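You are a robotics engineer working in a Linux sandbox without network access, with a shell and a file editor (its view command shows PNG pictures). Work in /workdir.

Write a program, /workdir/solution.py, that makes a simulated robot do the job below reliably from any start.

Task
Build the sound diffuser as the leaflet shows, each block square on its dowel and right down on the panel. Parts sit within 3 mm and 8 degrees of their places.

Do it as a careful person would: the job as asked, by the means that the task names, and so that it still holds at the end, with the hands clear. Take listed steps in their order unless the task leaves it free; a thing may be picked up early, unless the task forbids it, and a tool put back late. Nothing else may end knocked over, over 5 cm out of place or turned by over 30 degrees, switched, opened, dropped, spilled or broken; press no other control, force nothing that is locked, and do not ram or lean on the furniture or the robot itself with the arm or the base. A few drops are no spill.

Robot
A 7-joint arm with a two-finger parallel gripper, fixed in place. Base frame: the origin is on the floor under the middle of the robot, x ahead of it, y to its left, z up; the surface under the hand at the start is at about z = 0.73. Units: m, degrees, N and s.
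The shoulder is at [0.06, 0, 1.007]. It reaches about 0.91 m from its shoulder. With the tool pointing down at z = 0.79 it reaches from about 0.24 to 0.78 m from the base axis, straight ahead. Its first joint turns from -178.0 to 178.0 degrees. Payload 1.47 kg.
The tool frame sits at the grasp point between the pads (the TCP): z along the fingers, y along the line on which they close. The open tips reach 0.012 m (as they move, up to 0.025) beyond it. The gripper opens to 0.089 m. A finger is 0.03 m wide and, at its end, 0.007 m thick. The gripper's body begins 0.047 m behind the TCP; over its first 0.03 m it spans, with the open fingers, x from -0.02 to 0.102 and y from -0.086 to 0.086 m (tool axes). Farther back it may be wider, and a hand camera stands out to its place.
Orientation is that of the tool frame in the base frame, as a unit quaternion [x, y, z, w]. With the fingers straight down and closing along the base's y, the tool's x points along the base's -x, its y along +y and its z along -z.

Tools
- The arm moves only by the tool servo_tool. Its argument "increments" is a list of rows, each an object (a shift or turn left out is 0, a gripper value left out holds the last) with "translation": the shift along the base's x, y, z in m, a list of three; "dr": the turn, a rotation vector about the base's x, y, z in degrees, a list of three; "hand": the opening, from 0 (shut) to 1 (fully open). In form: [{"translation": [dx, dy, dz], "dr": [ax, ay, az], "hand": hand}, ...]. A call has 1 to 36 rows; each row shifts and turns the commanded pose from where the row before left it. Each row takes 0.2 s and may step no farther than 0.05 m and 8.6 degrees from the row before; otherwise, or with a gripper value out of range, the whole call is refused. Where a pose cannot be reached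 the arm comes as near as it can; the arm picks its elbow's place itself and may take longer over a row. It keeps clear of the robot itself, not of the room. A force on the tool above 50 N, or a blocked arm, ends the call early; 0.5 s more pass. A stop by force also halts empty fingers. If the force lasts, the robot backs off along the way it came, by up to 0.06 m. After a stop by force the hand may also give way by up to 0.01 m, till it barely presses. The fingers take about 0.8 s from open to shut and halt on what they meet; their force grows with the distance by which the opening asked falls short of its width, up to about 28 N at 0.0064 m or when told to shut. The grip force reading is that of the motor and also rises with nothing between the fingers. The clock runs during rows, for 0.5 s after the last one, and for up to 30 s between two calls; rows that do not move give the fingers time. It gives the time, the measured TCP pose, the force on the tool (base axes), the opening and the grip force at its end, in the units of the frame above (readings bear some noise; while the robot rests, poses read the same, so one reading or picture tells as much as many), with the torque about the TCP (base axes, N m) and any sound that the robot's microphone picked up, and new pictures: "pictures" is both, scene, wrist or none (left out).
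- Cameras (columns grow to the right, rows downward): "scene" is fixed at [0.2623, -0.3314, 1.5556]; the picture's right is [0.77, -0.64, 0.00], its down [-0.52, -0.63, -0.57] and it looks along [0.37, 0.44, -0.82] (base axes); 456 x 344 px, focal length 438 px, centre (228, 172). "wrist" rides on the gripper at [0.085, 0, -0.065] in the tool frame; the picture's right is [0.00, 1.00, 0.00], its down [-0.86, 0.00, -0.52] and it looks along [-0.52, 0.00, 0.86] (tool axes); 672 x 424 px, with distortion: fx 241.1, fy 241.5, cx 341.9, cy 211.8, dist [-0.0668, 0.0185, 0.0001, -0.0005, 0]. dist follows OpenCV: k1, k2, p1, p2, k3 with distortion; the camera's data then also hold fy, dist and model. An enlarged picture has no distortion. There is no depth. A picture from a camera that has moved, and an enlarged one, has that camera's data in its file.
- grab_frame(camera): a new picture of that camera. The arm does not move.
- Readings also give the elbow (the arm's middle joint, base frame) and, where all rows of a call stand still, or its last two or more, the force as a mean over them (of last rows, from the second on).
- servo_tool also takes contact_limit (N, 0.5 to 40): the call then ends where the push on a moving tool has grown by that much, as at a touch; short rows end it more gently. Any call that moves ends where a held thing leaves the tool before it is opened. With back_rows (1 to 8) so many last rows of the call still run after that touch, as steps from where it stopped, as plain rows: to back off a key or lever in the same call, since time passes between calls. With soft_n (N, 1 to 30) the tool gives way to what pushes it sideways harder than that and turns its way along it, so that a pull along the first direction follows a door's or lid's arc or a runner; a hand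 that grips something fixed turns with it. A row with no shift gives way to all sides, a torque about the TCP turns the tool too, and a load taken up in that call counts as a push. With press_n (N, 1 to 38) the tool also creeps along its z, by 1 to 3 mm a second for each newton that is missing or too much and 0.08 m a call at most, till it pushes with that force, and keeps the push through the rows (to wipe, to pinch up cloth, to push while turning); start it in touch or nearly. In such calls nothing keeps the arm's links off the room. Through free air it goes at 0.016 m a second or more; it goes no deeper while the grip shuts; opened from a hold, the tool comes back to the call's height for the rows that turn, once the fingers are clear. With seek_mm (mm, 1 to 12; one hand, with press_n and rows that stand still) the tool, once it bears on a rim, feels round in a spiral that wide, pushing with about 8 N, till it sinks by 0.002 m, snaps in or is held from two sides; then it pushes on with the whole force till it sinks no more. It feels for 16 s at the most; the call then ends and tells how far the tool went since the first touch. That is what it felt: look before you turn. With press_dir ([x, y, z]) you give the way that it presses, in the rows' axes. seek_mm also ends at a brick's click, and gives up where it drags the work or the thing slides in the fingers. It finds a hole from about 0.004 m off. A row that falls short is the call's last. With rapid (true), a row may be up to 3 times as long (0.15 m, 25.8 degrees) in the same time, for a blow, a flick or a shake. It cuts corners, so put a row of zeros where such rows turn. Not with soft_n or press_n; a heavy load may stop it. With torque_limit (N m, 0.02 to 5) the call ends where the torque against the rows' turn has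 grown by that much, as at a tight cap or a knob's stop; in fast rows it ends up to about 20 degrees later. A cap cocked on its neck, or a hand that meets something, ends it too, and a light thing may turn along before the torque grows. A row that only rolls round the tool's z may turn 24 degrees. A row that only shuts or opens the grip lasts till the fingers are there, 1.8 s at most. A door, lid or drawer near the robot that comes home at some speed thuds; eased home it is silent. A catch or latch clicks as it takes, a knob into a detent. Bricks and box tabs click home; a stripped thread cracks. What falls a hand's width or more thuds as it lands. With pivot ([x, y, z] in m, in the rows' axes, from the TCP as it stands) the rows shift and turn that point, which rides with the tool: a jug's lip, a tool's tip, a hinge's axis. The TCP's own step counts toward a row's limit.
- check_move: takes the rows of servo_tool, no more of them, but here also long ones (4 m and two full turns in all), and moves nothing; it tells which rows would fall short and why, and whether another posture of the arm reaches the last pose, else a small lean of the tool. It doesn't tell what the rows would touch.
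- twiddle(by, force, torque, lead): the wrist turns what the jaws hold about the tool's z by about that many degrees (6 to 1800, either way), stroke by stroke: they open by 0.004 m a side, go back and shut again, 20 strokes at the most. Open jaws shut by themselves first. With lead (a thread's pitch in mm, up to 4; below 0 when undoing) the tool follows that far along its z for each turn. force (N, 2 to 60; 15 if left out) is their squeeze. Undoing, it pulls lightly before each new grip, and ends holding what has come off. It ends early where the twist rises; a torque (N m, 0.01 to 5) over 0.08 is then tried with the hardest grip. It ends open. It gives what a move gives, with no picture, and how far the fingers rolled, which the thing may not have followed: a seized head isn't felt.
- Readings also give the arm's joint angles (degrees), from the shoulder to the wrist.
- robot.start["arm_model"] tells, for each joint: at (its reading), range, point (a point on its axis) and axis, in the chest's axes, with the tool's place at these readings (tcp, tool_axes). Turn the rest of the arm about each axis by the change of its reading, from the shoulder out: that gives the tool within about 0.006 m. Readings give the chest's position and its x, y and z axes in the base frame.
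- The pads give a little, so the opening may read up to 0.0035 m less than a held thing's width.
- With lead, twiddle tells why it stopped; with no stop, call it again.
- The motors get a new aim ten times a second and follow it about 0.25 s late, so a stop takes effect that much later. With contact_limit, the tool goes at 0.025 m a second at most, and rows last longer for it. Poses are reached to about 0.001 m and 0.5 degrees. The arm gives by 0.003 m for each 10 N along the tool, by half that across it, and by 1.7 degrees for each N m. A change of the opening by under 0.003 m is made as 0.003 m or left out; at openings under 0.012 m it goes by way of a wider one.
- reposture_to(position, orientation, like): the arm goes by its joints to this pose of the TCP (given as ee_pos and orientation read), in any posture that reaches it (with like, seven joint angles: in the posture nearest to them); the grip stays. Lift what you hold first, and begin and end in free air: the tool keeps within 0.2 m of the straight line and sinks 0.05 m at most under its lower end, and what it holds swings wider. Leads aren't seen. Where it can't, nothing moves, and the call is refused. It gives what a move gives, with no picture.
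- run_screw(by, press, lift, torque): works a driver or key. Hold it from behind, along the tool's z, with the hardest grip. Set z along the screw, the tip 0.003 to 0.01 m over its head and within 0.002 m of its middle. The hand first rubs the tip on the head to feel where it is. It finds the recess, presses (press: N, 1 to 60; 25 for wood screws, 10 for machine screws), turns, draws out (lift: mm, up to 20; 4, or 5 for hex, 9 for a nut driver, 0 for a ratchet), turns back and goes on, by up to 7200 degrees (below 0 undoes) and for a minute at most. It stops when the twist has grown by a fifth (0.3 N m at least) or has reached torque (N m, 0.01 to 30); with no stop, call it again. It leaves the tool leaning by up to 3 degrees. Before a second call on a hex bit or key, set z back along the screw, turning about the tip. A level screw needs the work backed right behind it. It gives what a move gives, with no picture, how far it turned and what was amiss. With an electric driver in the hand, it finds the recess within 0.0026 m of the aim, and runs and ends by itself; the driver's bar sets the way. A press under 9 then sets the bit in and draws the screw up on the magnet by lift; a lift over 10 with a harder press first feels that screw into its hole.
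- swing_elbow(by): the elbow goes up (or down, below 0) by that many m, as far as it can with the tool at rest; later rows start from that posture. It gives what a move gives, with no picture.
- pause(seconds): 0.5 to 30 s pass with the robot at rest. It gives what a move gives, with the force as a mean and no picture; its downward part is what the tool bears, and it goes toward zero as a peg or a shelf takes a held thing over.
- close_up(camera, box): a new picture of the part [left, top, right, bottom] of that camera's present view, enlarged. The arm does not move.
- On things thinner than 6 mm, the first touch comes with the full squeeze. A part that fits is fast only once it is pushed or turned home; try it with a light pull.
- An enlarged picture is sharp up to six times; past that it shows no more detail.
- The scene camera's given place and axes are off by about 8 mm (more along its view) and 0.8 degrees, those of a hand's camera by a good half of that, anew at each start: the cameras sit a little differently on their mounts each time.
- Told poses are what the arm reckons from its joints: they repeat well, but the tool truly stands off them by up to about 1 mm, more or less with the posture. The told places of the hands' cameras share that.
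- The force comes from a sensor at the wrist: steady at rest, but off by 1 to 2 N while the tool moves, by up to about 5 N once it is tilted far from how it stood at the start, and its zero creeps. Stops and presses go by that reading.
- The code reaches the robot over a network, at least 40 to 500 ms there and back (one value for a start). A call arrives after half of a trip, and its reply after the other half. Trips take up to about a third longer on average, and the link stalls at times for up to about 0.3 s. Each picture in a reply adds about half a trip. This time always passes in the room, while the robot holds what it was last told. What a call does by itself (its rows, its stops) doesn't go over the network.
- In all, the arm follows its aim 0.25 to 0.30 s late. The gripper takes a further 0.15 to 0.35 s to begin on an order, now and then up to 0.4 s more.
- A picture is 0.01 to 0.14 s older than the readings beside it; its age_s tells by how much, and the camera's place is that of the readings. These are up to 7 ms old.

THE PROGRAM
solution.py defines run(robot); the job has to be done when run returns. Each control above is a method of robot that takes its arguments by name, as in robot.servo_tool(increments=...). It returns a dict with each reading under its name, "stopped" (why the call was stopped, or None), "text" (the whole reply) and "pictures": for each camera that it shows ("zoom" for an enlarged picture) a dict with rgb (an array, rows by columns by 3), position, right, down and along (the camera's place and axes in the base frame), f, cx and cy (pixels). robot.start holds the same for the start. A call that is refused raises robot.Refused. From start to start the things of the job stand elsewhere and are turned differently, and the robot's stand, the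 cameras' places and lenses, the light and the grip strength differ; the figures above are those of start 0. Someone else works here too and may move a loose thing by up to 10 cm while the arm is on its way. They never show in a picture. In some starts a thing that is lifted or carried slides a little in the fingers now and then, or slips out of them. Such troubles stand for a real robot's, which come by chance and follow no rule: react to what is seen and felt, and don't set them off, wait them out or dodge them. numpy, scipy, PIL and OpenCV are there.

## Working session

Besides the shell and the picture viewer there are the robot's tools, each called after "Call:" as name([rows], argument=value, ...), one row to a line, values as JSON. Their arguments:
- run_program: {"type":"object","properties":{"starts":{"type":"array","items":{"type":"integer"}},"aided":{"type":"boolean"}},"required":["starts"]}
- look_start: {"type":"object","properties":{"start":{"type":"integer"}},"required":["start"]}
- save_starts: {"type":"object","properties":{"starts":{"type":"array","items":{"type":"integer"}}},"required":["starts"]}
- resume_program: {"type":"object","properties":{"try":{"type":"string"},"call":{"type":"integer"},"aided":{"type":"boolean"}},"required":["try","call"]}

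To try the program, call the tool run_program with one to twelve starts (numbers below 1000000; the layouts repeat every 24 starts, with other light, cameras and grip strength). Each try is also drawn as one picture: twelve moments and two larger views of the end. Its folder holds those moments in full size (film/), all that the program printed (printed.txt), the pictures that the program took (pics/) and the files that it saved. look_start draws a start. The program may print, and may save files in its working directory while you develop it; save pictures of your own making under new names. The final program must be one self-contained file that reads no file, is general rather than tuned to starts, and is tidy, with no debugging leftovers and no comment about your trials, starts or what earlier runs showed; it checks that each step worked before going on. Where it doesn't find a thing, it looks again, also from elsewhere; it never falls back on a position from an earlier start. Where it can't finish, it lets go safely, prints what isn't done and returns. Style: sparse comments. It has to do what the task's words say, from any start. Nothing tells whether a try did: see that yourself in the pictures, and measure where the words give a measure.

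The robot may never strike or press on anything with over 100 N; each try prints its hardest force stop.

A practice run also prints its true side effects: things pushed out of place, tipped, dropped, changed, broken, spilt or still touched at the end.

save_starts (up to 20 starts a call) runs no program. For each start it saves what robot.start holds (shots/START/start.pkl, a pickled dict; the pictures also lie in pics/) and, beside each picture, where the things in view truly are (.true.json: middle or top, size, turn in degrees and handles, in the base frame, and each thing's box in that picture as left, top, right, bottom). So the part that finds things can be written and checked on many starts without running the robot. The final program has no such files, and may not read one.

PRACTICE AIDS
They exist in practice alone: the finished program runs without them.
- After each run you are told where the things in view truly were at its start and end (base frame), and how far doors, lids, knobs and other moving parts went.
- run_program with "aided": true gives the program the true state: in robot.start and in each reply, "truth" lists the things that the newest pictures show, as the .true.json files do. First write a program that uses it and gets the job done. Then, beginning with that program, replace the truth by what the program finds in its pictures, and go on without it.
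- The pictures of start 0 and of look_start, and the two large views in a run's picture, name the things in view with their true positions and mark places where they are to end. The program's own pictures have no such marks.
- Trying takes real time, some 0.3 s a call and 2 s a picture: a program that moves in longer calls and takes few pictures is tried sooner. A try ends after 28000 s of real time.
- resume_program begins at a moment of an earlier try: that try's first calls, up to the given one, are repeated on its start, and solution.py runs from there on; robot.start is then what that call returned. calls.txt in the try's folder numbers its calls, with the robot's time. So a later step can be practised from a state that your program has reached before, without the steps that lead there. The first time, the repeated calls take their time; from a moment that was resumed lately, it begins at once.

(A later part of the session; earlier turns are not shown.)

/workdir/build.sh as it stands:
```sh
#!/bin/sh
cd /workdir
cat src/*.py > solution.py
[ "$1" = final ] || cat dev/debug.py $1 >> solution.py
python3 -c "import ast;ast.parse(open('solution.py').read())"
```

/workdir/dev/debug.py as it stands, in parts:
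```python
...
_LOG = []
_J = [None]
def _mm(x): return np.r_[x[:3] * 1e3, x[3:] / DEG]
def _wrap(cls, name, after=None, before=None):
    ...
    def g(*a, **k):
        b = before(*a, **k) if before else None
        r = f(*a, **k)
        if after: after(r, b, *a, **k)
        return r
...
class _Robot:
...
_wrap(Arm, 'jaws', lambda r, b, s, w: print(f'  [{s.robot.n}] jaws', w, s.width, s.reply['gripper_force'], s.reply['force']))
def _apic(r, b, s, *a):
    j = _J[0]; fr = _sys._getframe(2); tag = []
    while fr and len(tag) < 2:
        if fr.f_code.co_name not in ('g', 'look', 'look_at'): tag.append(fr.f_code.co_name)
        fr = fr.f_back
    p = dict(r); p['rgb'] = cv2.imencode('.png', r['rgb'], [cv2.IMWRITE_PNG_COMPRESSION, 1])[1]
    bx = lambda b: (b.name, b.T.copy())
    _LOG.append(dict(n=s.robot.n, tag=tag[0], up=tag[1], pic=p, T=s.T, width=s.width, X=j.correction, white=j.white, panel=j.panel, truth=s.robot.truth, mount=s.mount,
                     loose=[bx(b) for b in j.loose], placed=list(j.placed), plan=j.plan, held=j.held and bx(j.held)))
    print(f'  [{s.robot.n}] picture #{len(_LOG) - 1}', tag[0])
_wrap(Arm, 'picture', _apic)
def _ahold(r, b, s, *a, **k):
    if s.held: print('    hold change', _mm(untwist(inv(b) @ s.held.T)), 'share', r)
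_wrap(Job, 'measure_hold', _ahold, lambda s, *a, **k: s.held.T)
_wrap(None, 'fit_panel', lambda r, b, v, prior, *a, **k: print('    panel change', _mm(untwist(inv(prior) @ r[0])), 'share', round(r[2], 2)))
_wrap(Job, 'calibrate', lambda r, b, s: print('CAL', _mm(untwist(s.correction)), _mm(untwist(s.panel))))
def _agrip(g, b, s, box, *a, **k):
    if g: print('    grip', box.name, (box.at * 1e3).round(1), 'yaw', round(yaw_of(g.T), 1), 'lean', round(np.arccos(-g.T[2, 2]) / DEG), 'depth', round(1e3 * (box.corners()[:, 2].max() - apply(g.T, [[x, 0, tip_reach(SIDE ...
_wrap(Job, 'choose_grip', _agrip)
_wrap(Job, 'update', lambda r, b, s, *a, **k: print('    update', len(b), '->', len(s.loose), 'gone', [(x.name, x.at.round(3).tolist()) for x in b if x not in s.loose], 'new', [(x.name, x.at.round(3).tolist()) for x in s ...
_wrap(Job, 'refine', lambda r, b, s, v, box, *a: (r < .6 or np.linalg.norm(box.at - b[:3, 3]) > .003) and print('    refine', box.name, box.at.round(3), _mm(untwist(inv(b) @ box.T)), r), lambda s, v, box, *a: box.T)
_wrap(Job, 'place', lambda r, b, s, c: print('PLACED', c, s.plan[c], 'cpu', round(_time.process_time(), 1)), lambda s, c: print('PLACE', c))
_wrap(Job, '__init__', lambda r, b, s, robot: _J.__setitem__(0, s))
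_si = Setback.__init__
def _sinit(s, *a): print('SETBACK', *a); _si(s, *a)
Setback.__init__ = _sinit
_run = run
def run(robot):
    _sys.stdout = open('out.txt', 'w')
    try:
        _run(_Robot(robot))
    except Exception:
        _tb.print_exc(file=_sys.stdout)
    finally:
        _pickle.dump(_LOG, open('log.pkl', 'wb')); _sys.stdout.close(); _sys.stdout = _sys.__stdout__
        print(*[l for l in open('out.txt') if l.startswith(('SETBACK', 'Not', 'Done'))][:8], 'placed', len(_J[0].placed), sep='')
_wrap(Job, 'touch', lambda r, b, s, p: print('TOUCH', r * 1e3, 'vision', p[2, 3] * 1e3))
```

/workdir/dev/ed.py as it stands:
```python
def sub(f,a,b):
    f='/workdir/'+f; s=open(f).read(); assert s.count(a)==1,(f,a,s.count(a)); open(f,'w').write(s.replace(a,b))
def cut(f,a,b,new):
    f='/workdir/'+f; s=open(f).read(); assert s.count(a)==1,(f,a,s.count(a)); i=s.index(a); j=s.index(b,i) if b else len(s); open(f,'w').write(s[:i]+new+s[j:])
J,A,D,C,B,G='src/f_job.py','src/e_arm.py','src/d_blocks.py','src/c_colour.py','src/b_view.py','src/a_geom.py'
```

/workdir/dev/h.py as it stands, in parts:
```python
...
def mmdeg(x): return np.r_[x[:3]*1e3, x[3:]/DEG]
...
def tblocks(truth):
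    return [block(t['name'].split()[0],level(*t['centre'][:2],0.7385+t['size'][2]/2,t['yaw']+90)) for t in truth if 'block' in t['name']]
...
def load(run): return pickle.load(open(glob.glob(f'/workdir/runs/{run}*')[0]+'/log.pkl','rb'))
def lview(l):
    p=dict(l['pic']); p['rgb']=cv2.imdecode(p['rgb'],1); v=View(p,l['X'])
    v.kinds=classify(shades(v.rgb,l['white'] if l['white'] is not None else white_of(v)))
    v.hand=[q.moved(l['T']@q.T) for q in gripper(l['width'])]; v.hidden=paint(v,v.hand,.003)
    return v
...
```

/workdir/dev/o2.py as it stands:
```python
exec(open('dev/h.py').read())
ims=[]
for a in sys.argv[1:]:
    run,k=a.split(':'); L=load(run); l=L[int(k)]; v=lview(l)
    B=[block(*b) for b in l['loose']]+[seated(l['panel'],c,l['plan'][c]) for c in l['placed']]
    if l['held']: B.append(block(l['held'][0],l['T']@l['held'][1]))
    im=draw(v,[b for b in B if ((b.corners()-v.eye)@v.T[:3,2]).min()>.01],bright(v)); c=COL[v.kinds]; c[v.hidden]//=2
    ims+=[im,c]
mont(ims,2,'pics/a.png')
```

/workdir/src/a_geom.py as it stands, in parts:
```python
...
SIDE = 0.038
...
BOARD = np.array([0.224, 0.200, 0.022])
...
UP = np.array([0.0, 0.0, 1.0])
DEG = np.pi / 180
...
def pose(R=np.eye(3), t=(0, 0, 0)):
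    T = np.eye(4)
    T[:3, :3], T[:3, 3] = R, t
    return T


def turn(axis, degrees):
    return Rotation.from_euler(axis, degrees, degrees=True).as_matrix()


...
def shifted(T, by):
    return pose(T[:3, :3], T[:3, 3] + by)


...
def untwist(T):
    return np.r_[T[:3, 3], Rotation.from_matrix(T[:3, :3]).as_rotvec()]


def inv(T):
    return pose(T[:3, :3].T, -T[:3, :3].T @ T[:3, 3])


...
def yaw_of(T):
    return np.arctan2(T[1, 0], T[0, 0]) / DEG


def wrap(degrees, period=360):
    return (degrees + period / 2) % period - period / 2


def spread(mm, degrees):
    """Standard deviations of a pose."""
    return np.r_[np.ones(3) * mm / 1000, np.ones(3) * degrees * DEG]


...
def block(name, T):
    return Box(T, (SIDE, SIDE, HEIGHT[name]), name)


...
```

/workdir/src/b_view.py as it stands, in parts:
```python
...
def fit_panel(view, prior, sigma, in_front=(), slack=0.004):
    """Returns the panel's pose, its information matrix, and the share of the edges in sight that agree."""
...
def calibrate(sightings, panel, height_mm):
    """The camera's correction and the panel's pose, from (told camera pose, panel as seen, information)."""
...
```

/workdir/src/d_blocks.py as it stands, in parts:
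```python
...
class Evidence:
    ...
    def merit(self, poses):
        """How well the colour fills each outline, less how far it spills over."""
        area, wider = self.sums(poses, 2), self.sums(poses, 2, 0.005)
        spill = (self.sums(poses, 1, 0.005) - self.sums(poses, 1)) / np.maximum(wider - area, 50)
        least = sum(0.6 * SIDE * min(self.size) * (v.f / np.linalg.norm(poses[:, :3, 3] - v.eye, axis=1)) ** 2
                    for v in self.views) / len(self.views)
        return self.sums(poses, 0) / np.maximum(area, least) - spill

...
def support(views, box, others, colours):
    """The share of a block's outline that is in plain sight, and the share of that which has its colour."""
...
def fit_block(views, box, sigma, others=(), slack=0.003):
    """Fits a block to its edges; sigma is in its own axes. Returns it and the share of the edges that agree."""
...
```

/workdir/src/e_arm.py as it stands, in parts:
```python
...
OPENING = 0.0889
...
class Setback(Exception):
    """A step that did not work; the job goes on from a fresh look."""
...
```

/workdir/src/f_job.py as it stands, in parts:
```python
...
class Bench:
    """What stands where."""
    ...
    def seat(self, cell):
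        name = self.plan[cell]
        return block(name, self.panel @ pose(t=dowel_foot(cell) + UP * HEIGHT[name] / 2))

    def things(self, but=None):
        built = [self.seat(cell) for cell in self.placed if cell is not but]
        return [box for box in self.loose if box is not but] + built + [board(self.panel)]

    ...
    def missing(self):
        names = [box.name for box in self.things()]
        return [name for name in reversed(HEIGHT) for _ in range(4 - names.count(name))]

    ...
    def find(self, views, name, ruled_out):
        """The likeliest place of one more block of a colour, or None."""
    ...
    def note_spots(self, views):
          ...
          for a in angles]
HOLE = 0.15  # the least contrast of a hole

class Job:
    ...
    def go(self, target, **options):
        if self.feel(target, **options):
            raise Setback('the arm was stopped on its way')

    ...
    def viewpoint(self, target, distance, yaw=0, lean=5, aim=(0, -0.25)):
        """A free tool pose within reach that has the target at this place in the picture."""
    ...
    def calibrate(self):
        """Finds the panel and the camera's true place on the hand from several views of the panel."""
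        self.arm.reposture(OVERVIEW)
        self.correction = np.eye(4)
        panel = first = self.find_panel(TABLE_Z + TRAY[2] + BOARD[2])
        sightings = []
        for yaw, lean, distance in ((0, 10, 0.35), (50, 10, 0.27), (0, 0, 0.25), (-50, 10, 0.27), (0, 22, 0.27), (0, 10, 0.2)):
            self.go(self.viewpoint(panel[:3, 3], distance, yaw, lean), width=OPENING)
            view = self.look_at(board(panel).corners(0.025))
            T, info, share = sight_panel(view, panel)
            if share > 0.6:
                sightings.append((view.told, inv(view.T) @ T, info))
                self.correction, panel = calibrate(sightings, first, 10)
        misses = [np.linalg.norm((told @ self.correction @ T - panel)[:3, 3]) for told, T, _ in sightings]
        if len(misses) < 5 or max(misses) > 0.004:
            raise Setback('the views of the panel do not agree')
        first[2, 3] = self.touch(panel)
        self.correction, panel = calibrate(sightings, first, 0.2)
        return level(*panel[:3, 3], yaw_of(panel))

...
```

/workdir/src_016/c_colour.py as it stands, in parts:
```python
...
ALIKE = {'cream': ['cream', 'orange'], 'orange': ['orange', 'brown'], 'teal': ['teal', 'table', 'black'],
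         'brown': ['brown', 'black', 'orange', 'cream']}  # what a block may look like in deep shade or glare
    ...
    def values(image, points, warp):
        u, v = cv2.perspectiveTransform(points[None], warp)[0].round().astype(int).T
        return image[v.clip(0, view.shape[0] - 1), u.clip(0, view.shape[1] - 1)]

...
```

```bash
cd /workdir; cat > /tmp/e3.py <<'E'
exec(open('/workdir/dev/ed.py').read())
sub(J,"if cell is not but]","if cell != but]")
sub(D,"""        least = sum(0.6 * SIDE * min(self.size) * (v.f / np.linalg.norm(poses[:, :3, 3] - v.eye, axis=1)) ** 2
                    for v in self.views) / len(self.views)
""","""        scale = np.median([view.f / np.linalg.norm(poses[:, :3, 3] - view.eye, axis=1) for view in self.views], axis=0)
        least = 0.6 * SIDE * min(self.size) * scale ** 2
""")
cut('dev/debug.py',"def _apic(",None,'''def _apic(r, b, s, *a):
    j = _J[0]; fr = _sys._getframe(2); tag = []; B = j.bench
    while fr and len(tag) < 2:
        if fr.f_code.co_name not in ('g', 'look', 'look_at'): tag.append(fr.f_code.co_name)
        fr = fr.f_back
    p = dict(r); p.pop('truth', None); p['rgb'] = cv2.imencode('.png', r['rgb'], [cv2.IMWRITE_PNG_COMPRESSION, 1])[1]
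    bx = lambda b: (b.name, b.T.copy())
    _LOG.append(dict(n=s.robot.n, tag=tag[0], up=tag[1], pic=p, T=s.T, width=s.width, X=j.correction, white=j.white, panel=B and B.panel, tray=B and B.tray, truth=s.robot.truth, mount=s.mount,
                     loose=B and [bx(b) for b in B.loose], placed=B and list(B.placed), plan=B and B.plan, held=j.held and bx(j.held), subject=_SUB[0] and bx(_SUB[0])))
    print(f'  [{s.robot.n}] picture #{len(_LOG) - 1}', tag[0])
_SUB = [None]
_wrap(Arm, 'picture', _apic)
_wrap(Arm, 'reposture', lambda r, b, s, T: print(f'  [{s.robot.n}] reposture', s.reply['joint angles']))
def _bs(b): return f'{b.name} {(b.at * 1e3).round(1)} axis {b.T[:3, 2].round(2)} yaw {wrap(yaw_of(b.T), 90):.1f}'
def _true(b):
    t = [t for t in _J[0].arm.robot.truth or [] if t['name'].startswith(b.name)]
    if not t: return ''
    t = min(t, key=lambda t: np.linalg.norm(b.at - t['centre']))
    return f"| true off {((b.at - t['centre']) * 1e3).round(1)} tilt {t.get('tilt')} yaw {wrap(t['yaw'], 90)}"
_FITS = []
_wrap(None, 'fit_block', lambda r, b, *a, **k: _FITS.append(r))
def _ahold(r, b, s, *a, **k):
    if s.held: print('    hold change', _mm(untwist(inv(b) @ s.held.T)), 'ok', r, 'share', round(_FITS[0][1], 2), round(max(f[1] for f in _FITS), 2), len(_FITS))
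_wrap(Job, 'measure_hold', _ahold, lambda s, *a, **k: _FITS.clear() or s.held.T)
_wrap(None, 'fit_panel', lambda r, b, v, prior, *a, **k: print('    panel change', _mm(untwist(inv(prior) @ r[0])), 'share', round(r[2], 2)))
_wrap(Job, 'calibrate', lambda r, b, s: print('CAL', _mm(untwist(s.correction)), _mm(untwist(r))))
def _agrip(g, b, s, box, cell):
    print('    grip', _bs(box), 'for', cell, 'cost', round(g.cost, 2), 'cpu', round(_time.process_time() - b, 1), *(() if g.T is None else ('yaw', round(wrap(yaw_of(g.T @ pose(turn('z', 90))) + 90)), 'lean', round(np.arctan2(g.T[2, 0], -g.T[2, 2]) / DEG), 'roll', round(np.arcsin(g.T[2, 1]) / DEG), 'w', round(g.width, 3))))
_wrap(Job, 'choose_grip', _agrip, lambda *a: _time.process_time())
_wrap(Job, 'survey', lambda r, b, s: print('SURVEYED loose', len(s.bench.loose), 'placed', len(s.bench.placed), 'missing', s.bench.missing(), 'spots', len(s.bench.spots)), lambda s: print('SURVEY'))
_wrap(Bench, 'find', lambda r, b, s, v, name, *a: (not r or s.placed) and print('    find', name, r and _bs(r), r and _true(r)))
_wrap(Bench, 'is_gone', lambda r, b, s, v, box: r and print('    gone', _bs(box), _true(box)))
_wrap(Bench, 'remeasure', lambda r, b, s, v, box: (not r or len(v) == 1 or np.linalg.norm(box.at - b[:3, 3]) > .003) and print('    remeasure', _bs(box), _mm(untwist(inv(b) @ box.T)), round(_FITS[-1][1], 2), _true(box)), lambda s, v, box: box.T)
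_wrap(Bench, 'sits', lambda r, b, s, v, c: (not r or _J[0].held is None and _LOG[-1]['tag'] == 'place') and print('    sits', c, r, _mm(untwist(inv(s.seat(c).T) @ _FITS[-1][0].T)), round(_FITS[-1][1], 2), np.round(support(v, s.seat(c), s.things(but=c), ALIKE[s.plan[c]] + ['brown']), 2), _true(s.seat(c))))
_wrap(None, 'fit_freely', lambda r, b, v, box, o: print('    freely', _bs(r[0]), 'share', round(r[1], 2), np.round(support(v, r[0], o, ALIKE[box.name]), 2)))
_wrap(None, 'hole_contrast', lambda r, b, v, box, o: print('    hole', -box.T[:3, 2].round(2), r))
_wrap(Job, 'inspect', lambda r, b, s, box: print('INSPECTED', r, _bs(box), _true(box)), lambda s, box: _SUB.__setitem__(0, box))
_wrap(Job, 'pick', None, lambda s, box, *a: _SUB.__setitem__(0, box))
_wrap(Job, 'set_aside', None, lambda s: print('ASIDE', s.held.name))
_wrap(Job, 'place', lambda r, b, s, c: print('PLACED', c, s.bench.plan[c], 'cpu', round(_time.process_time(), 1)), lambda s, c: print('PLACE', c))
_wrap(Job, '__init__', lambda r, b, s, robot: _J.__setitem__(0, s))
_si = Setback.__init__
def _sinit(s, *a): print('SETBACK', *a); _si(s, *a)
Setback.__init__ = _sinit
_run = run
def run(robot):
    _sys.stdout = open('out.txt', 'w')
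    try:
        _run(_Robot(robot))
    except Exception:
        _tb.print_exc(file=_sys.stdout); print('Not: crash')
    finally:
        _pickle.dump(_LOG, open('log.pkl', 'wb')); _sys.stdout.close(); _sys.stdout = _sys.__stdout__
        print(*[f'{n}x {l}' for l, n in collections.Counter(l for l in open('out.txt') if l.startswith(('SETBACK', 'Not', 'Done', 'INSPECTED F', '    INSERT F'))).items()][:9], sep='')
_wrap(Job, 'touch', lambda r, b, s, p: print('TOUCH', r * 1e3, 'vision', p[2, 3] * 1e3))
''')
E
python3 /tmp/e3.py; cat >> dev/h.py <<'E'
def lbench(l):
    B=Bench(l['panel']); B.plan=l['plan']; B.placed=list(l['placed']); B.loose=[block(*b) for b in l['loose']]
    if l.get('tray') is not None: B=Bench(shifted(l['tray'],UP*BOARD[2])); B.panel=l['panel']; B.plan=l['plan']; B.placed=list(l['placed']); B.loose=[block(*b) for b in l['loose']]
    return B
E
sed -i 's/B=\[block(\*b) for b in l\[.loose.\]\].*/B=lbench(l).things()[:-1]/' dev/o2.py
cat > dev/s1.py <<'E'
exec(open('dev/h.py').read())
for run in sys.argv[1:]:
    L=load(run); k=[i for i,l in enumerate(L) if l['tag']=='survey'][:3]
    views=[lview(L[i]) for i in k]; B=lbench(L[k[0]]); t=time.time(); B.note_spots(views)
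    for name in B.missing():
        b=B.find(views,name,[])
        if b: B.loose.append(b)
    print(run,len(B.loose),'spots',len(B.spots),round(time.time()-t,1))
    tb={tuple(b.at):b for i in k for b in tblocks(L[i]['truth'])}.values()
    for b in B.loose:
        t=min(tb,key=lambda t:np.linalg.norm(t.at-b.at)); e0=(b.at-t.at)*1e3
        f,sh=fit_block(views,b,spread((3,3,.01),(.01,.01,8)),B.things(but=b),slack=.004)
        print(' ',b.name[:2],e0[:2].round(1),round(wrap(yaw_of(b.T)-yaw_of(t.T),90)),'->',((f.at-t.at)*1e3)[:2].round(1),round(wrap(yaw_of(f.T)-yaw_of(t.T),90)),round(sh,2),end=';')
    print()
E
python3 dev/s1.py 016_start0 016_start7 016_start25 016_start3
```

```text
016_start0 16 spots 9 4.3
  br [ 0.7 -2.2] -7 -> [ 1.2 -1.8] -2 0.95;  br [ 1.  -0.9] 1 -> [ 1.4 -1.1] 0 0.96;  br [ 0.9 -0.2] 0 -> [ 1.1 -0.5] 0 0.92;  br [0.8 0.2] 1 -> [1.4 0.1] 0 0.84;  te [ 0.9 -2.6] -7 -> [ 1.5 -1.4] 0 0.9;  te [ 0.6 -0.6] 4 -> [ 0.9 -0.2] -1 0.87;  te [ 1.9 -1.4] -1 -> [ 1.6 -1.4] 0 0.84;  te [ 0.4 74.2] -11 -> [ 1.5 74.4] -15 0.88;  or [ 1.6 -2.3] -4 -> [ 1.  -1.7] -1 0.91;  or [ 0.6 -2.7] -2 -> [ 1.1 -2.1] -1 0.83;  or [ 0.1 -0.2] 0 -> [ 0.7 -1.1] 1 0.86;  or [-0.5 -0.5] 5 -> [ 0.1 -1.1] 1 0.87;  cr [0.3 0.5] 1 -> [-0.1 -0.2] 1 0.78;  cr [-0.5  0.6] 1 -> [-0.2 -1. ] 0 0.87;  cr [ 2.3 -3.2] -2 -> [ 0.9 -2.4] -1 0.73;  cr [ 1.9 -1.7] -2 -> [ 1.3 -2.3] -1 0.75;
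016_start7 16 spots 9 4.7
  br [1.2 0.4] 1 -> [ 1.8 -0.2] 0 0.46;  br [ 2.  -0.9] -7 -> [ 2.4 -0.8] -2 0.66;  br [-0.7  0.2] -1 -> [-0.6  0.1] -1 0.61;  br [-0.1  0.9] -2 -> [0.1 0.8] -2 0.72;  te [-0.8 -0.3] 2 -> [-0.9  0.4] 0 0.8;  te [ 1.6 -0.5] 2 -> [ 2.6 -0.1] -1 0.73;  te [-3.7 73.8] -10 -> [-3.1 75.2] -14 0.73;  te [ 2.  -0.4] 0 -> [ 2.5 -0.1] 0 0.67;  or [ 1.7 -0.9] -1 -> [ 2.  -0.2] -1 0.78;  or [ 2.3 -1.4] -1 -> [ 2.9 -1. ] -1 0.72;  or [-2.1 -0.3] 0 -> [-1.3 -0.7] 1 0.74;  or [-2.7  0.4] 1 -> [-2.6  0.6] 2 0.73;  cr [-1.2  1. ] -1 -> [-0.7  0.4] 2 0.75;  cr [ 2.6 -1.9] -3 -> [ 2.1 -1.5] 0 0.76;  cr [ 2.7 -1.4] -1 -> [ 2.3 -2. ] -2 0.62;  cr [-0.8  1.3] 2 -> [-1.8  0.2] 1 0.68;
016_start25 16 spots 9 4.7
  br [ 0.4 -0.1] -5 -> [ 0.5 -0.4] -2 0.89;  br [-0.6  0.8] -2 -> [-0.3  0.5] -1 0.79;  br [ 0.5 -0.4] 1 -> [ 0.4 -0.6] 1 0.82;  br [-0.1  1.3] -1 -> [-0.2  1.1] 0 0.83;  te [-0.8  0.3] -3 -> [-0.8  0.8] -1 0.78;  te [-0.7 -0.3] -4 -> [-0.2  0.2] 0 0.94;  te [ 0.1 75. ] -11 -> [ 1.9 75.2] -14 0.96;  te [-0.1 -0.5] 1 -> [-0.3 -0.3] 1 0.97;  or [ 1.1 -1.1] -4 -> [ 0.4 -0.1] -1 0.84;  or [-0.  -1.3] -2 -> [ 0.4 -1. ] -1 0.79;  or [-1.4  0.9] 5 -> [-0.8  0.2] 1 0.81;  or [-1.3  0.2] 2 -> [-1.5  0.1] 1 0.93;  cr [-0.6  1.9] -3 -> [-0.9  0.2] 1 0.91;  cr [-0.1  1.8] 0 -> [-0.9  0.7] 1 0.83;  cr [ 1.3 -1.2] -3 -> [ 0.4 -0.7] 0 0.76;  cr [ 0.6 -0.2] 1 -> [-0.4 -1. ] 0 0.81;
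016_start3 16 spots 9 4.6
  br [-2.3 -0.3] -8 -> [-2.5 -0.2] -1 0.53;  br [-1.3 -1.2] 0 -> [-2.3 -1.8] 0 0.52;  br [ 1.3 -0.8] 3 -> [ 1.6 -1. ] 3 0.52;  br [1.5 0.8] 6 -> [2.1 1.2] 5 0.42;  te [ 2.8 -0.6] -1 -> [ 2.6 -1.4] 0 0.74;  te [-3.4 -0.3] -3 -> [-2.7 -0.3] -2 0.79;  te [-2.3 -1.5] 1 -> [-2.8 -0.7] 0 0.73;  te [ 2.1 75.1] -8 -> [ 3.4 75. ] -15 0.56;  or [-3.3 -1.3] -5 -> [-3.3 -0.2] -2 0.63;  or [-3.3 -0. ] -6 -> [-3.3  0.4] -2 0.67;  or [2. 1.] -1 -> [2.4 1.6] -1 0.56;  or [1.  1.8] 0 -> [2.1 2.3] 2 0.39;  cr [3.5 2.6] 0 -> [2.5 1.7] 3 0.69;  cr [2.5 1.8] 2 -> [2.4 1.4] 3 0.47;  cr [-1.9  0.2] 2 -> [-3.2  0.9] 1 0.69;  cr [-3.1  1. ] -3 -> [-4.4  0.9] -2 0.57;
```

```bash
cd /workdir; cat > dev/s2.py <<'E'
exec(open('dev/h.py').read())
for run in sys.argv[1:]:
    L=load(run); k=[i for i,l in enumerate(L) if l['tag']=='survey'][:3]; c=[i for i,l in enumerate(L) if l['tag']=='calibrate']
    l0=L[k[0]]; P=l0['panel']; tb=list({tuple(b.at):b for i in k for b in tblocks(L[i]['truth'])}.values())
    S=[]
    for i in c+k:
        l=dict(L[i]); l['X']=l0['X']; v=lview(l); T,info,sh=fit_panel(v,P,spread(20,2),tb+v.hand,.004); S.append((v.told,inv(v.T)@T,info)); print(i,round(sh,2),mmdeg(untwist(inv(P)@T)))
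    print(run,'true yaw',[t['yaw'] for t in l0['truth'] if 'panel' in t['name']])
    for s in (S[:6],S):
        X,Q=calibrate(s,P,.2); print(mmdeg(untwist(X)),mmdeg(untwist(Q)))
E
python3 dev/s2.py 016_start3 016_start7 016_start0
```

```text
1 0.87 [-0.37  0.21 -0.46  0.29 -0.13  0.04]
2 0.86 [-0.02  0.1   0.37  0.38 -0.21  0.04]
3 1.0 [ 0.04  0.53  0.48  0.2  -0.1   0.04]
4 0.96 [ 0.18 -0.1  -0.    0.23  0.01  0.01]
5 0.98 [ 0.09 -0.91 -0.49  0.22  0.   -0.08]
6 0.91 [ 0.07 -0.11  0.14  0.   -0.02 -0.03]
8 0.9 [-2.05 -0.08 -0.29  0.03  0.08  0.08]
9 0.9 [-0.3   0.28  0.37  0.8  -0.01  0.1 ]
10 0.98 [ 1.93  0.88  1.62  0.3  -0.09  0.15]
016_start3 true yaw [-91.0]
[ 3.37 -6.54 -1.37 -0.13 -0.02  0.15] [619.9   85.09 762.49   0.18  -0.06  -1.48]
[ 2.24 -6.48 -1.17 -0.09  0.31 -0.24] [619.9   85.22 762.5    0.08  -0.09  -0.96]
1 0.81 [ 0.03 -0.11 -0.2   0.01 -0.12  0.  ]
2 0.87 [-0.04  0.04  0.02 -0.01 -0.02 -0.  ]
3 0.96 [ 0.12 -0.15 -0.    0.08  0.01 -0.02]
4 0.93 [-0.03  0.05  0.06  0.02 -0.05  0.01]
5 1.0 [-0.08  0.1  -0.01 -0.08 -0.02  0.01]
6 0.83 [-0.04  0.08  0.09 -0.   -0.04  0.01]
8 0.94 [ 1.44 -0.65 -0.   -0.14  0.05 -0.03]
9 0.79 [-0.09 -0.25 -0.01  0.22 -0.13  0.02]
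10 1.0 [-1.51  0.45 -0.11  0.16 -0.01  0.01]
016_start7 true yaw [-88.0]
[-0.58 -0.09 -3.97 -0.24 -0.14  0.26] [615.16 120.13 761.16   0.    -0.03   2.21]
[-0.2  -0.12 -3.95 -0.24 -0.3   0.59] [615.17 120.12 761.17   0.04  -0.04   1.84]
1 0.94 [ 0.01  0.07 -0.13  0.05 -0.08 -0.01]
2 0.89 [ 0.03 -0.02  0.18  0.09 -0.1   0.01]
3 1.0 [ 0.23 -0.33  0.01  0.03 -0.03 -0.01]
4 0.96 [-0.03 -0.07 -0.09  0.06 -0.11 -0.  ]
5 1.0 [-0.2   0.16 -0.2   0.   -0.05  0.  ]
6 0.89 [-0.11  0.13  0.12  0.05 -0.07  0.01]
8 0.94 [ 0.3  -0.94 -0.71 -0.2  -0.01 -0.03]
9 0.89 [-0.13 -0.41 -0.01  0.48 -0.17 -0.  ]
10 1.0 [-0.51 -0.29  0.1   0.11 -0.04 -0.02]
016_start0 true yaw [-90.0]
[ -4.1   -0.92 -14.25  -0.28   0.07   0.06] [673.1   80.16 761.44   0.04  -0.06  -0.36]
[ -4.18  -0.89 -14.28  -0.27   0.04   0.16] [673.08  80.11 761.44   0.02  -0.07  -0.47]
```

```bash
cd /workdir; cat > /tmp/e4.py <<'E'
exec(open('/workdir/dev/ed.py').read())
sub(J,"""        for yaw, lean, distance in ((0, 10, 0.35), (50, 10, 0.27), (0, 0, 0.25), (-50, 10, 0.27), (0, 22, 0.27), (0, 10, 0.2)):
            self.go(self.viewpoint(panel[:3, 3], distance, yaw, lean), width=OPENING)
""","""        for distance, yaw, lean, side in SIGHTS:
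            self.go(self.viewpoint(panel[:3, 3], distance, yaw, lean, (side, -0.25)), width=OPENING)
""")
sub(J,"len(misses) < 5 or max(misses) > 0.004","len(misses) < len(SIGHTS) - 2 or max(misses) > 0.005")
sub(J,"HOLE = 0.15","""SIGHTS = [(0.35, 0, 10, 0), (0.27, 50, 10, 0), (0.33, 0, 10, 0.7), (0.25, 0, 0, 0), (0.27, -50, 10, 0),
          (0.33, 0, 10, -0.7), (0.27, 0, 22, 0), (0.2, 0, 10, 0)]  # of the panel: distance, yaw, lean, place in the picture
HOLE = 0.15""")
E
python3 /tmp/e4.py; ./build.sh
```

```text
(no output)
```

Call:
run_program(starts=[12], aided=true)

```text
start 12: the program ran to its end; ended at 1409 s after 636 calls; force stops 0; side effects: none; picture: runs/018_start12/film.png
truly, at the start (base frame, m): diffuser back panel middle [0.619, 0.218, 0.757], turned -89.0 degrees; teal wood block middle [0.705, -0.02, 0.771], turned -101.0 degrees; brown wood block middle [0.703, 0.055, 0.781], turned -94.0 degrees; orange wood block middle [0.627, -0.097, 0.761], turned -87.0 degrees; brown wood block middle [0.623, 0.053, 0.781], turned -80.0 degrees; brown wood block middle [0.695, 0.385, 0.781], turned -98.0 degrees; cream wood block middle [0.547, -0.099, 0.751], turned -91.0 degrees; teal wood block middle [0.625, -0.022, 0.771], turned -84.0 degrees; orange wood block middle [0.543, 0.051, 0.761], turned -77.0 degrees; orange wood block middle [0.535, 0.381, 0.761], turned -95.0 degrees; teal wood block middle [0.693, 0.46, 0.771], turned -88.0 degrees; brown wood block middle [0.615, 0.383, 0.781], turned -81.0 degrees; cream wood block middle [0.545, -0.024, 0.751], turned -99.0 degrees; cream wood block middle [0.611, 0.533, 0.751], turned -92.0 degrees; orange wood block middle [0.533, 0.456, 0.761], turned -85.0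 degrees; cream wood block middle [0.494, 0.518, 0.751], turned -89.0 degrees
truly, at the end (base frame, m): diffuser back panel middle [0.62, 0.218, 0.757], turned -89.0 degrees; teal wood block middle [0.612, 0.238, 0.793], turned -88.0 degrees; brown wood block middle [0.65, 0.278, 0.803], turned -89.0 degrees; orange wood block middle [0.61, 0.277, 0.783], turned -88.0 degrees; brown wood block middle [0.613, 0.198, 0.803], turned -89.0 degrees; brown wood block middle [0.691, 0.24, 0.803], turned -89.0 degrees; cream wood block middle [0.571, 0.276, 0.773], turned -89.0 degrees; teal wood block middle [0.574, 0.158, 0.793], turned -89.0 degrees; orange wood block middle [0.572, 0.237, 0.783], turned -89.0 degrees; orange wood block middle [0.653, 0.16, 0.783], turned -89.0 degrees; teal wood block middle [0.69, 0.28, 0.793], turned -88.0 degrees; brown wood block middle [0.693, 0.161, 0.803], turned -89.0 degrees; cream wood block middle [0.573, 0.197, 0.773], turned -89.0 degrees; cream wood block middle [0.651, 0.239, 0.773], turned -88.0 degrees; orange wood block middle [0.692, 0.2, 0.783], turned -89.0 degrees; cream wood block middle [0.613, 0.159, 0.773], turned -89.0 degrees
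1x     INSERT False [ 0.51  0.56 24.24]
13x SETBACK no cream block was found
1x INSPECTED False cream [612.6 159.9 777.5] axis [-0.17 -0.01  0.99] yaw -1.3 | true off [-0.4  0.9  4.5] tilt 0 yaw 1.0
1x INSPECTED False cream [610.8 159.5 777.9] axis [0.08 0.05 1.  ] yaw 6.7 | true off [-2.2  0.5  4.9] tilt 0 yaw 1.0
1x Not done: 2 of the 16 blocks are not on their dowels, as no cream block was found.
```

```bash
cd /workdir; grep -v "move \|picture\|jaws\|press " runs/018_start12/out.txt | cut -c1-190 | awk '/SURVEY$/{n++} n<3' | grep -v "hold change\|panel change" | head -110; grep -n "view_panel" runs/018_start12/out.txt | head -3
```

```text
  [1] reposture [26.8, 5.5, -18.7, 103.1, 0.3, 61.6, 8.2]
TOUCH 761.3846880907372 vision 760.8025605582054
CAL [ 1.09 -0.53  0.21 -0.28  0.21  0.23] [618.67 217.45 761.38   0.     0.     1.47]
SURVEY
SURVEYED loose 16 placed 0 missing [] spots 9
    grip cream [610.4 532.9 751.9] axis [ 0. -0.  1.] yaw -0.5 for (1, 1) cost 3.61 cpu 0.1 yaw -1 lean 24 roll 0 w 0.05
    remeasure cream [610.  532.  751.9] axis [ 0. -0.  1.] yaw -1.5 [-0.37 -0.86 -0.    0.    0.   -0.99] 0.87 | true off [-1.  -1.   0.9] tilt 0 yaw -2.0
PLACE (1, 1)
    INSERT True [ 0.55  0.13 -0.55]
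    sits (1, 1) True [ 0.3   0.2  -0.   -0.   -0.    0.12] 1.0 [1.01 1.  ] | true off [-1.5 -1.1  0.9] tilt 0 yaw 2.0
PLACED (1, 1) cream cpu 14.3
    grip cream [493.9 517.8 751.9] axis [ 0. -0.  1.] yaw 1.6 for (2, 3) cost 1.96 cpu 0.2 yaw 2 lean 4 roll 0 w 0.05
    remeasure cream [493.9 517.5 751.9] axis [ 0. -0.  1.] yaw 1.3 [-0.07 -0.29  0.    0.    0.   -0.3 ] 0.83 | true off [-0.1 -0.5  0.9] tilt 0 yaw 1.0
PLACE (2, 3)
    INSERT True [ 0.09 -0.29 -0.17]
    sits (2, 3) True [ 0.05 -0.17  0.    0.    0.   -0.11] 0.99 [1.01 1.  ] | true off [-0.6 -0.7  0.9] tilt 0 yaw 1.0
PLACED (2, 3) cream cpu 15.7
    grip cream [ 546.7 -100.2  751.9] axis [0. 0. 1.] yaw -0.7 for (3, 0) cost 1.64 cpu 0.1 yaw -1 lean 4 roll 0 w 0.06
    remeasure cream [547.  -99.3 751.9] axis [0. 0. 1.] yaw -0.4 [0.27 0.88 0.   0.   0.   0.32] 0.92 | true off [-0.  -0.3  0.9] tilt 0 yaw -1.0
PLACE (3, 0)
    INSERT True [ 0.18 -0.27 -0.52]
    sits (3, 0) True [-0.72 -0.26  0.   -0.    0.   -0.09] 1.0 [1.01 1.  ] | true off [ 0.4 -0.5  0.9] tilt 0 yaw 1.0
PLACED (3, 0) cream cpu 17.1
    grip cream [544.4 -25.3 751.9] axis [0. 0. 1.] yaw -9.1 for (3, 2) cost 1.83 cpu 0.2 yaw -9 lean 4 roll 0 w 0.06
    remeasure cream [544.8 -24.3 751.9] axis [0. 0. 1.] yaw -8.7 [ 0.31  1.02  0.   -0.    0.    0.43] 1.0 | true off [-0.2 -0.3  0.9] tilt 0 yaw -9.0
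PLACE (3, 2)
    INSERT True [ 0.51  0.16 -0.41]
    sits (3, 2) True [ 0.35  0.04 -0.   -0.    0.   -0.07] 1.0 [1.01 1.  ] | true off [-0.9 -0.4  0.9] tilt 0 yaw 1.0
PLACED (3, 2) cream cpu 18.4
    grip orange [532.5 455.8 761.9] axis [ 0. -0.  1.] yaw 7.0 for (0, 2) cost 1.29 cpu 0.0 yaw 7 lean 4 roll 0 w 0.06
    remeasure orange [532.7 455.3 761.9] axis [ 0. -0.  1.] yaw 5.7 [ 0.14 -0.55 -0.    0.    0.   -1.29] 1.0 | true off [-0.3 -0.7  0.9] tilt 0 yaw 5.0
PLACE (0, 2)
    INSERT True [ 0.47 -0.32 -0.66]
    sits (0, 2) True [-0.03 -0.22 -0.   -0.    0.   -0.28] 0.99 [1.01 1.  ] | true off [-0.3 -0.2  0.9] tilt 0 yaw 1.0
PLACED (0, 2) orange cpu 19.5
    grip orange [534.4 380.9 761.9] axis [ 0. -0.  1.] yaw -3.8 for (1, 3) cost 1.22 cpu 0.0 yaw -4 lean 4 roll 0 w 0.06
    remeasure orange [534.6 380.4 761.9] axis [ 0. -0.  1.] yaw -4.6 [ 0.18 -0.54 -0.   -0.    0.   -0.74] 1.0 | true off [-0.4 -0.6  0.9] tilt 0 yaw -5.0
PLACE (1, 3)
    INSERT True [ 0.23  0.05 -0.5 ]
    sits (1, 3) True [ 0.22  0.2  -0.   -0.    0.   -0.18] 1.0 [1.01 1.  ] | true off [-0.8 -0.7  0.9] tilt 0 yaw 1.0
PLACED (1, 3) orange cpu 20.6
    grip orange [626.6 -98.3 761.9] axis [0. 0. 1.] yaw 2.1 for (2, 0) cost 1.18 cpu 0.0 yaw 2 lean 4 roll 0 w 0.06
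    remeasure orange [626.8 -97.3 761.9] axis [0. 0. 1.] yaw 3.4 [ 0.24  0.97 -0.   -0.    0.    1.36] 1.0 | true off [-0.2 -0.3  0.9] tilt 0 yaw 3.0
PLACE (2, 0)
    INSERT True [ 0.19  0.08 -0.6 ]
    sits (2, 0) True [ 0.08  0.13 -0.   -0.    0.    0.02] 1.0 [1.01 1.  ] | true off [-0.5 -0.6  0.9] tilt 0 yaw 2.0
PLACED (2, 0) orange cpu 21.8
    grip orange [542.9  49.6 761.9] axis [0. 0. 1.] yaw 12.6 for (3, 1) cost 1.91 cpu 0.1 yaw 13 lean 4 roll 0 w 0.06
    remeasure orange [542.9  50.8 761.9] axis [0. 0. 1.] yaw 13.6 [ 0.27  1.14  0.   -0.    0.    0.98] 0.97 | true off [-0.1 -0.2  0.9] tilt 0 yaw 13.0
PLACE (3, 1)
    INSERT True [-0.2   0.01 -0.76]
    sits (3, 1) True [ 0.26 -0.42 -0.   -0.    0.   -0.31] 0.94 [1.01 1.  ] | true off [-0.6  0.2  0.9] tilt 0 yaw 1.0
PLACED (3, 1) orange cpu 22.9
    grip teal [692.7 459.8 771.9] axis [-0. -0.  1.] yaw 2.0 for (0, 0) cost 3.18 cpu 0.0 yaw 2 lean 28 roll 0 w 0.06
    remeasure teal [692.1 459.4 771.9] axis [-0. -0.  1.] yaw 2.5 [-0.61 -0.4   0.   -0.    0.    0.5 ] 1.0 | true off [-0.9 -0.6  0.9] tilt 0 yaw 2.0
PLACE (0, 0)
    INSERT True [-0.01  0.58 -1.  ]
    sits (0, 0) True [-0.16  0.44 -0.   -0.   -0.    0.25] 0.96 [1.01 1.  ] | true off [-0.4 -1.7  0.9] tilt 0 yaw 2.0
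PLACED (0, 0) teal cpu 24.1
    grip teal [612.5 457.4 771.9] axis [0. 0. 1.] yaw -5.1 for (1, 2) cost 2.41 cpu 0.2 yaw -5 lean 12 roll 0 w 0.06
    remeasure teal [612.5 457.6 771.9] axis [0. 0. 1.] yaw -5.7 [ 0.02  0.15  0.   -0.   -0.   -0.65] 0.97 | true off [-76.5 177.6 -21.1] tilt 0 yaw 2.0
PLACE (1, 2)
    INSERT True [ 0.08  0.3  -0.44]
    sits (1, 2) True [ 0.22  0.45 -0.   -0.   -0.   -0.24] 1.0 [0.87 1.  ] | true off [-38.2 -81.4   0.9] tilt 0 yaw 2.0
PLACED (1, 2) teal cpu 25.5
    grip teal [705.  -20.6 771.9] axis [-0.  0.  1.] yaw -10.1 for (2, 1) cost 1.85 cpu 0.1 yaw -10 lean 4 roll 0 w 0.06
    remeasure teal [704.5 -19.9 771.9] axis [-0.  0.  1.] yaw -9.9 [ 0.51  0.59 -0.    0.    0.    0.19] 0.99 | true off [-0.5  0.1  0.9] tilt 0 yaw -11.0
PLACE (2, 1)
    INSERT True [-0.81  0.24 -0.51]
    sits (2, 1) True [ 0.51  0.21 -0.    0.    0.    0.08] 1.0 [0.94 1.  ] | true off [-0.3 -0.8  0.9] tilt 0 yaw 1.0
PLACED (2, 1) teal cpu 26.8
    grip teal [625.  -22.7 771.9] axis [0. 0. 1.] yaw 5.4 for (3, 3) cost 1.25 cpu 0.0 yaw 5 lean 4 roll 0 w 0.06
    remeasure teal [624.9 -22.1 771.9] axis [0. 0. 1.] yaw 6.4 [ 0.02  0.63 -0.    0.    0.    1.07] 0.98 | true off [-0.1 -0.1  0.9] tilt 0 yaw 6.0
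PLACE (3, 3)
    INSERT False [ 0.51  0.56 24.24]
    INSERT True [-0.06  0.01 -0.04]
    sits (3, 3) True [ 0.34 -0.09 -0.    0.    0.   -0.04] 0.96 [0.93 0.99] | true off [-0.7 -0.7  0.9] tilt 0 yaw 1.0
PLACED (3, 3) teal cpu 28.2
    grip brown [694.7 384.9 781.9] axis [ 0. -0.  1.] yaw -7.8 for (0, 1) cost 2.8 cpu 0.1 yaw -8 lean 16 roll 0 w 0.06
    remeasure brown [693.8 384.8 781.9] axis [ 0. -0.  1.] yaw -7.5 [-0.94 -0.26 -0.   -0.    0.    0.31] 0.92 | true off [-1.2 -0.2  0.9] tilt 0 yaw -8.0
PLACE (0, 1)
    INSERT True [ 0.7   0.58 -0.26]
    sits (0, 1) True [ 0.36  0.37 -0.   -0.    0.   -0.17] 0.72 [1.01 0.95] | true off [-1.5 -1.   0.9] tilt 0 yaw 1.0
PLACED (0, 1) brown cpu 32.1
    grip brown [614.6 382.9 781.9] axis [ 0. -0.  1.] yaw 9.7 for (0, 3) cost 1.35 cpu 0.0 yaw 10 lean 4 roll 0 w 0.06
    remeasure brown [614.6 382.5 781.9] axis [ 0. -0.  1.] yaw 9.2 [-0.07 -0.37 -0.    0.    0.   -0.48] 0.96 | true off [-0.4 -0.5  0.9] tilt 0 yaw 9.0
PLACE (0, 3)
    INSERT True [ 0.29 -0.43 -0.63]
    sits (0, 3) True [ 0.23 -0.07 -0.   -0.    0.   -0.2 ] 0.94 [1.01 1.  ] | true off [-1.  -0.6  0.9] tilt 0 yaw 1.0
PLACED (0, 3) brown cpu 33.2
    grip brown [703.2  54.1 781.9] axis [-0.  0.  1.] yaw -2.5 for (1, 0) cost 1.19 cpu 0.0 yaw -3 lean 4 roll 0 w 0.06
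    remeasure brown [702.8  54.9 781.9] axis [-0.  0.  1.] yaw -3.0 [-0.37  0.72 -0.    0.    0.   -0.43] 0.97 | true off [-0.2 -0.1  0.9] tilt 0 yaw -4.0
PLACE (1, 0)
    INSERT True [ 0.03  0.53 -0.64]
    sits (1, 0) True [ 0.31  0.19 -0.   -0.   -0.   -0.16] 0.95 [0.76 1.  ] | true off [-0.6 -0.3  0.9] tilt 0 yaw 1.0
PLACED (1, 0) brown cpu 36.9
    grip brown [623.1  52.  781.9] axis [0. 0. 1.] yaw 9.0 for (2, 2) cost 1.83 cpu 0.1 yaw 9 lean 4 roll 0 w 0.06
    remeasure brown [623.   52.7 781.9] axis [0. 0. 1.] yaw 11.2 [ 0.05  0.79 -0.    0.    0.    2.23] 1.0 | true off [-1.  -0.3  0.9] tilt 0 yaw 10.0
PLACE (2, 2)
    INSERT True [ 1.05  0.16 -0.3 ]
    sits (2, 2) True [ 0.72  0.22 -0.    0.   -0.   -0.2 ] 0.92 [0.77 1.  ] | true off [-1.1 -0.4  0.9] tilt 0 yaw 1.0
PLACED (2, 2) brown cpu 38.0
SURVEY
    sits (1, 1) False [0. 0. 0. 0. 0. 0.] 0.0 [1.04 0.02] | true off [-0.8 -1.1  0.9] tilt 0 yaw 2.0
    sits (2, 3) False [ 0.4   0.1   0.    0.   -0.   -3.74] 0.64 [0.77 0.93] | true off [-0.3 -1.   0.9] tilt 0 yaw 1.0
    sits (3, 2) False [ 0.42 -0.13 -0.    0.    0.   -0.06] 0.61 [0.74 0.44] | true off [-0.8 -0.6  0.9] tilt 0 yaw 1.0
    find cream None None
    find cream None None
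    find cream None None
    find cream None None
38:  [27] picture #10 view_panel
575:  [402] picture #128 view_panel
604:  [418] picture #136 view_panel
```

```bash
cd /workdir; python3 dev/o2.py 018_start12:128 018_start12:130
```

```text
(no output)
```

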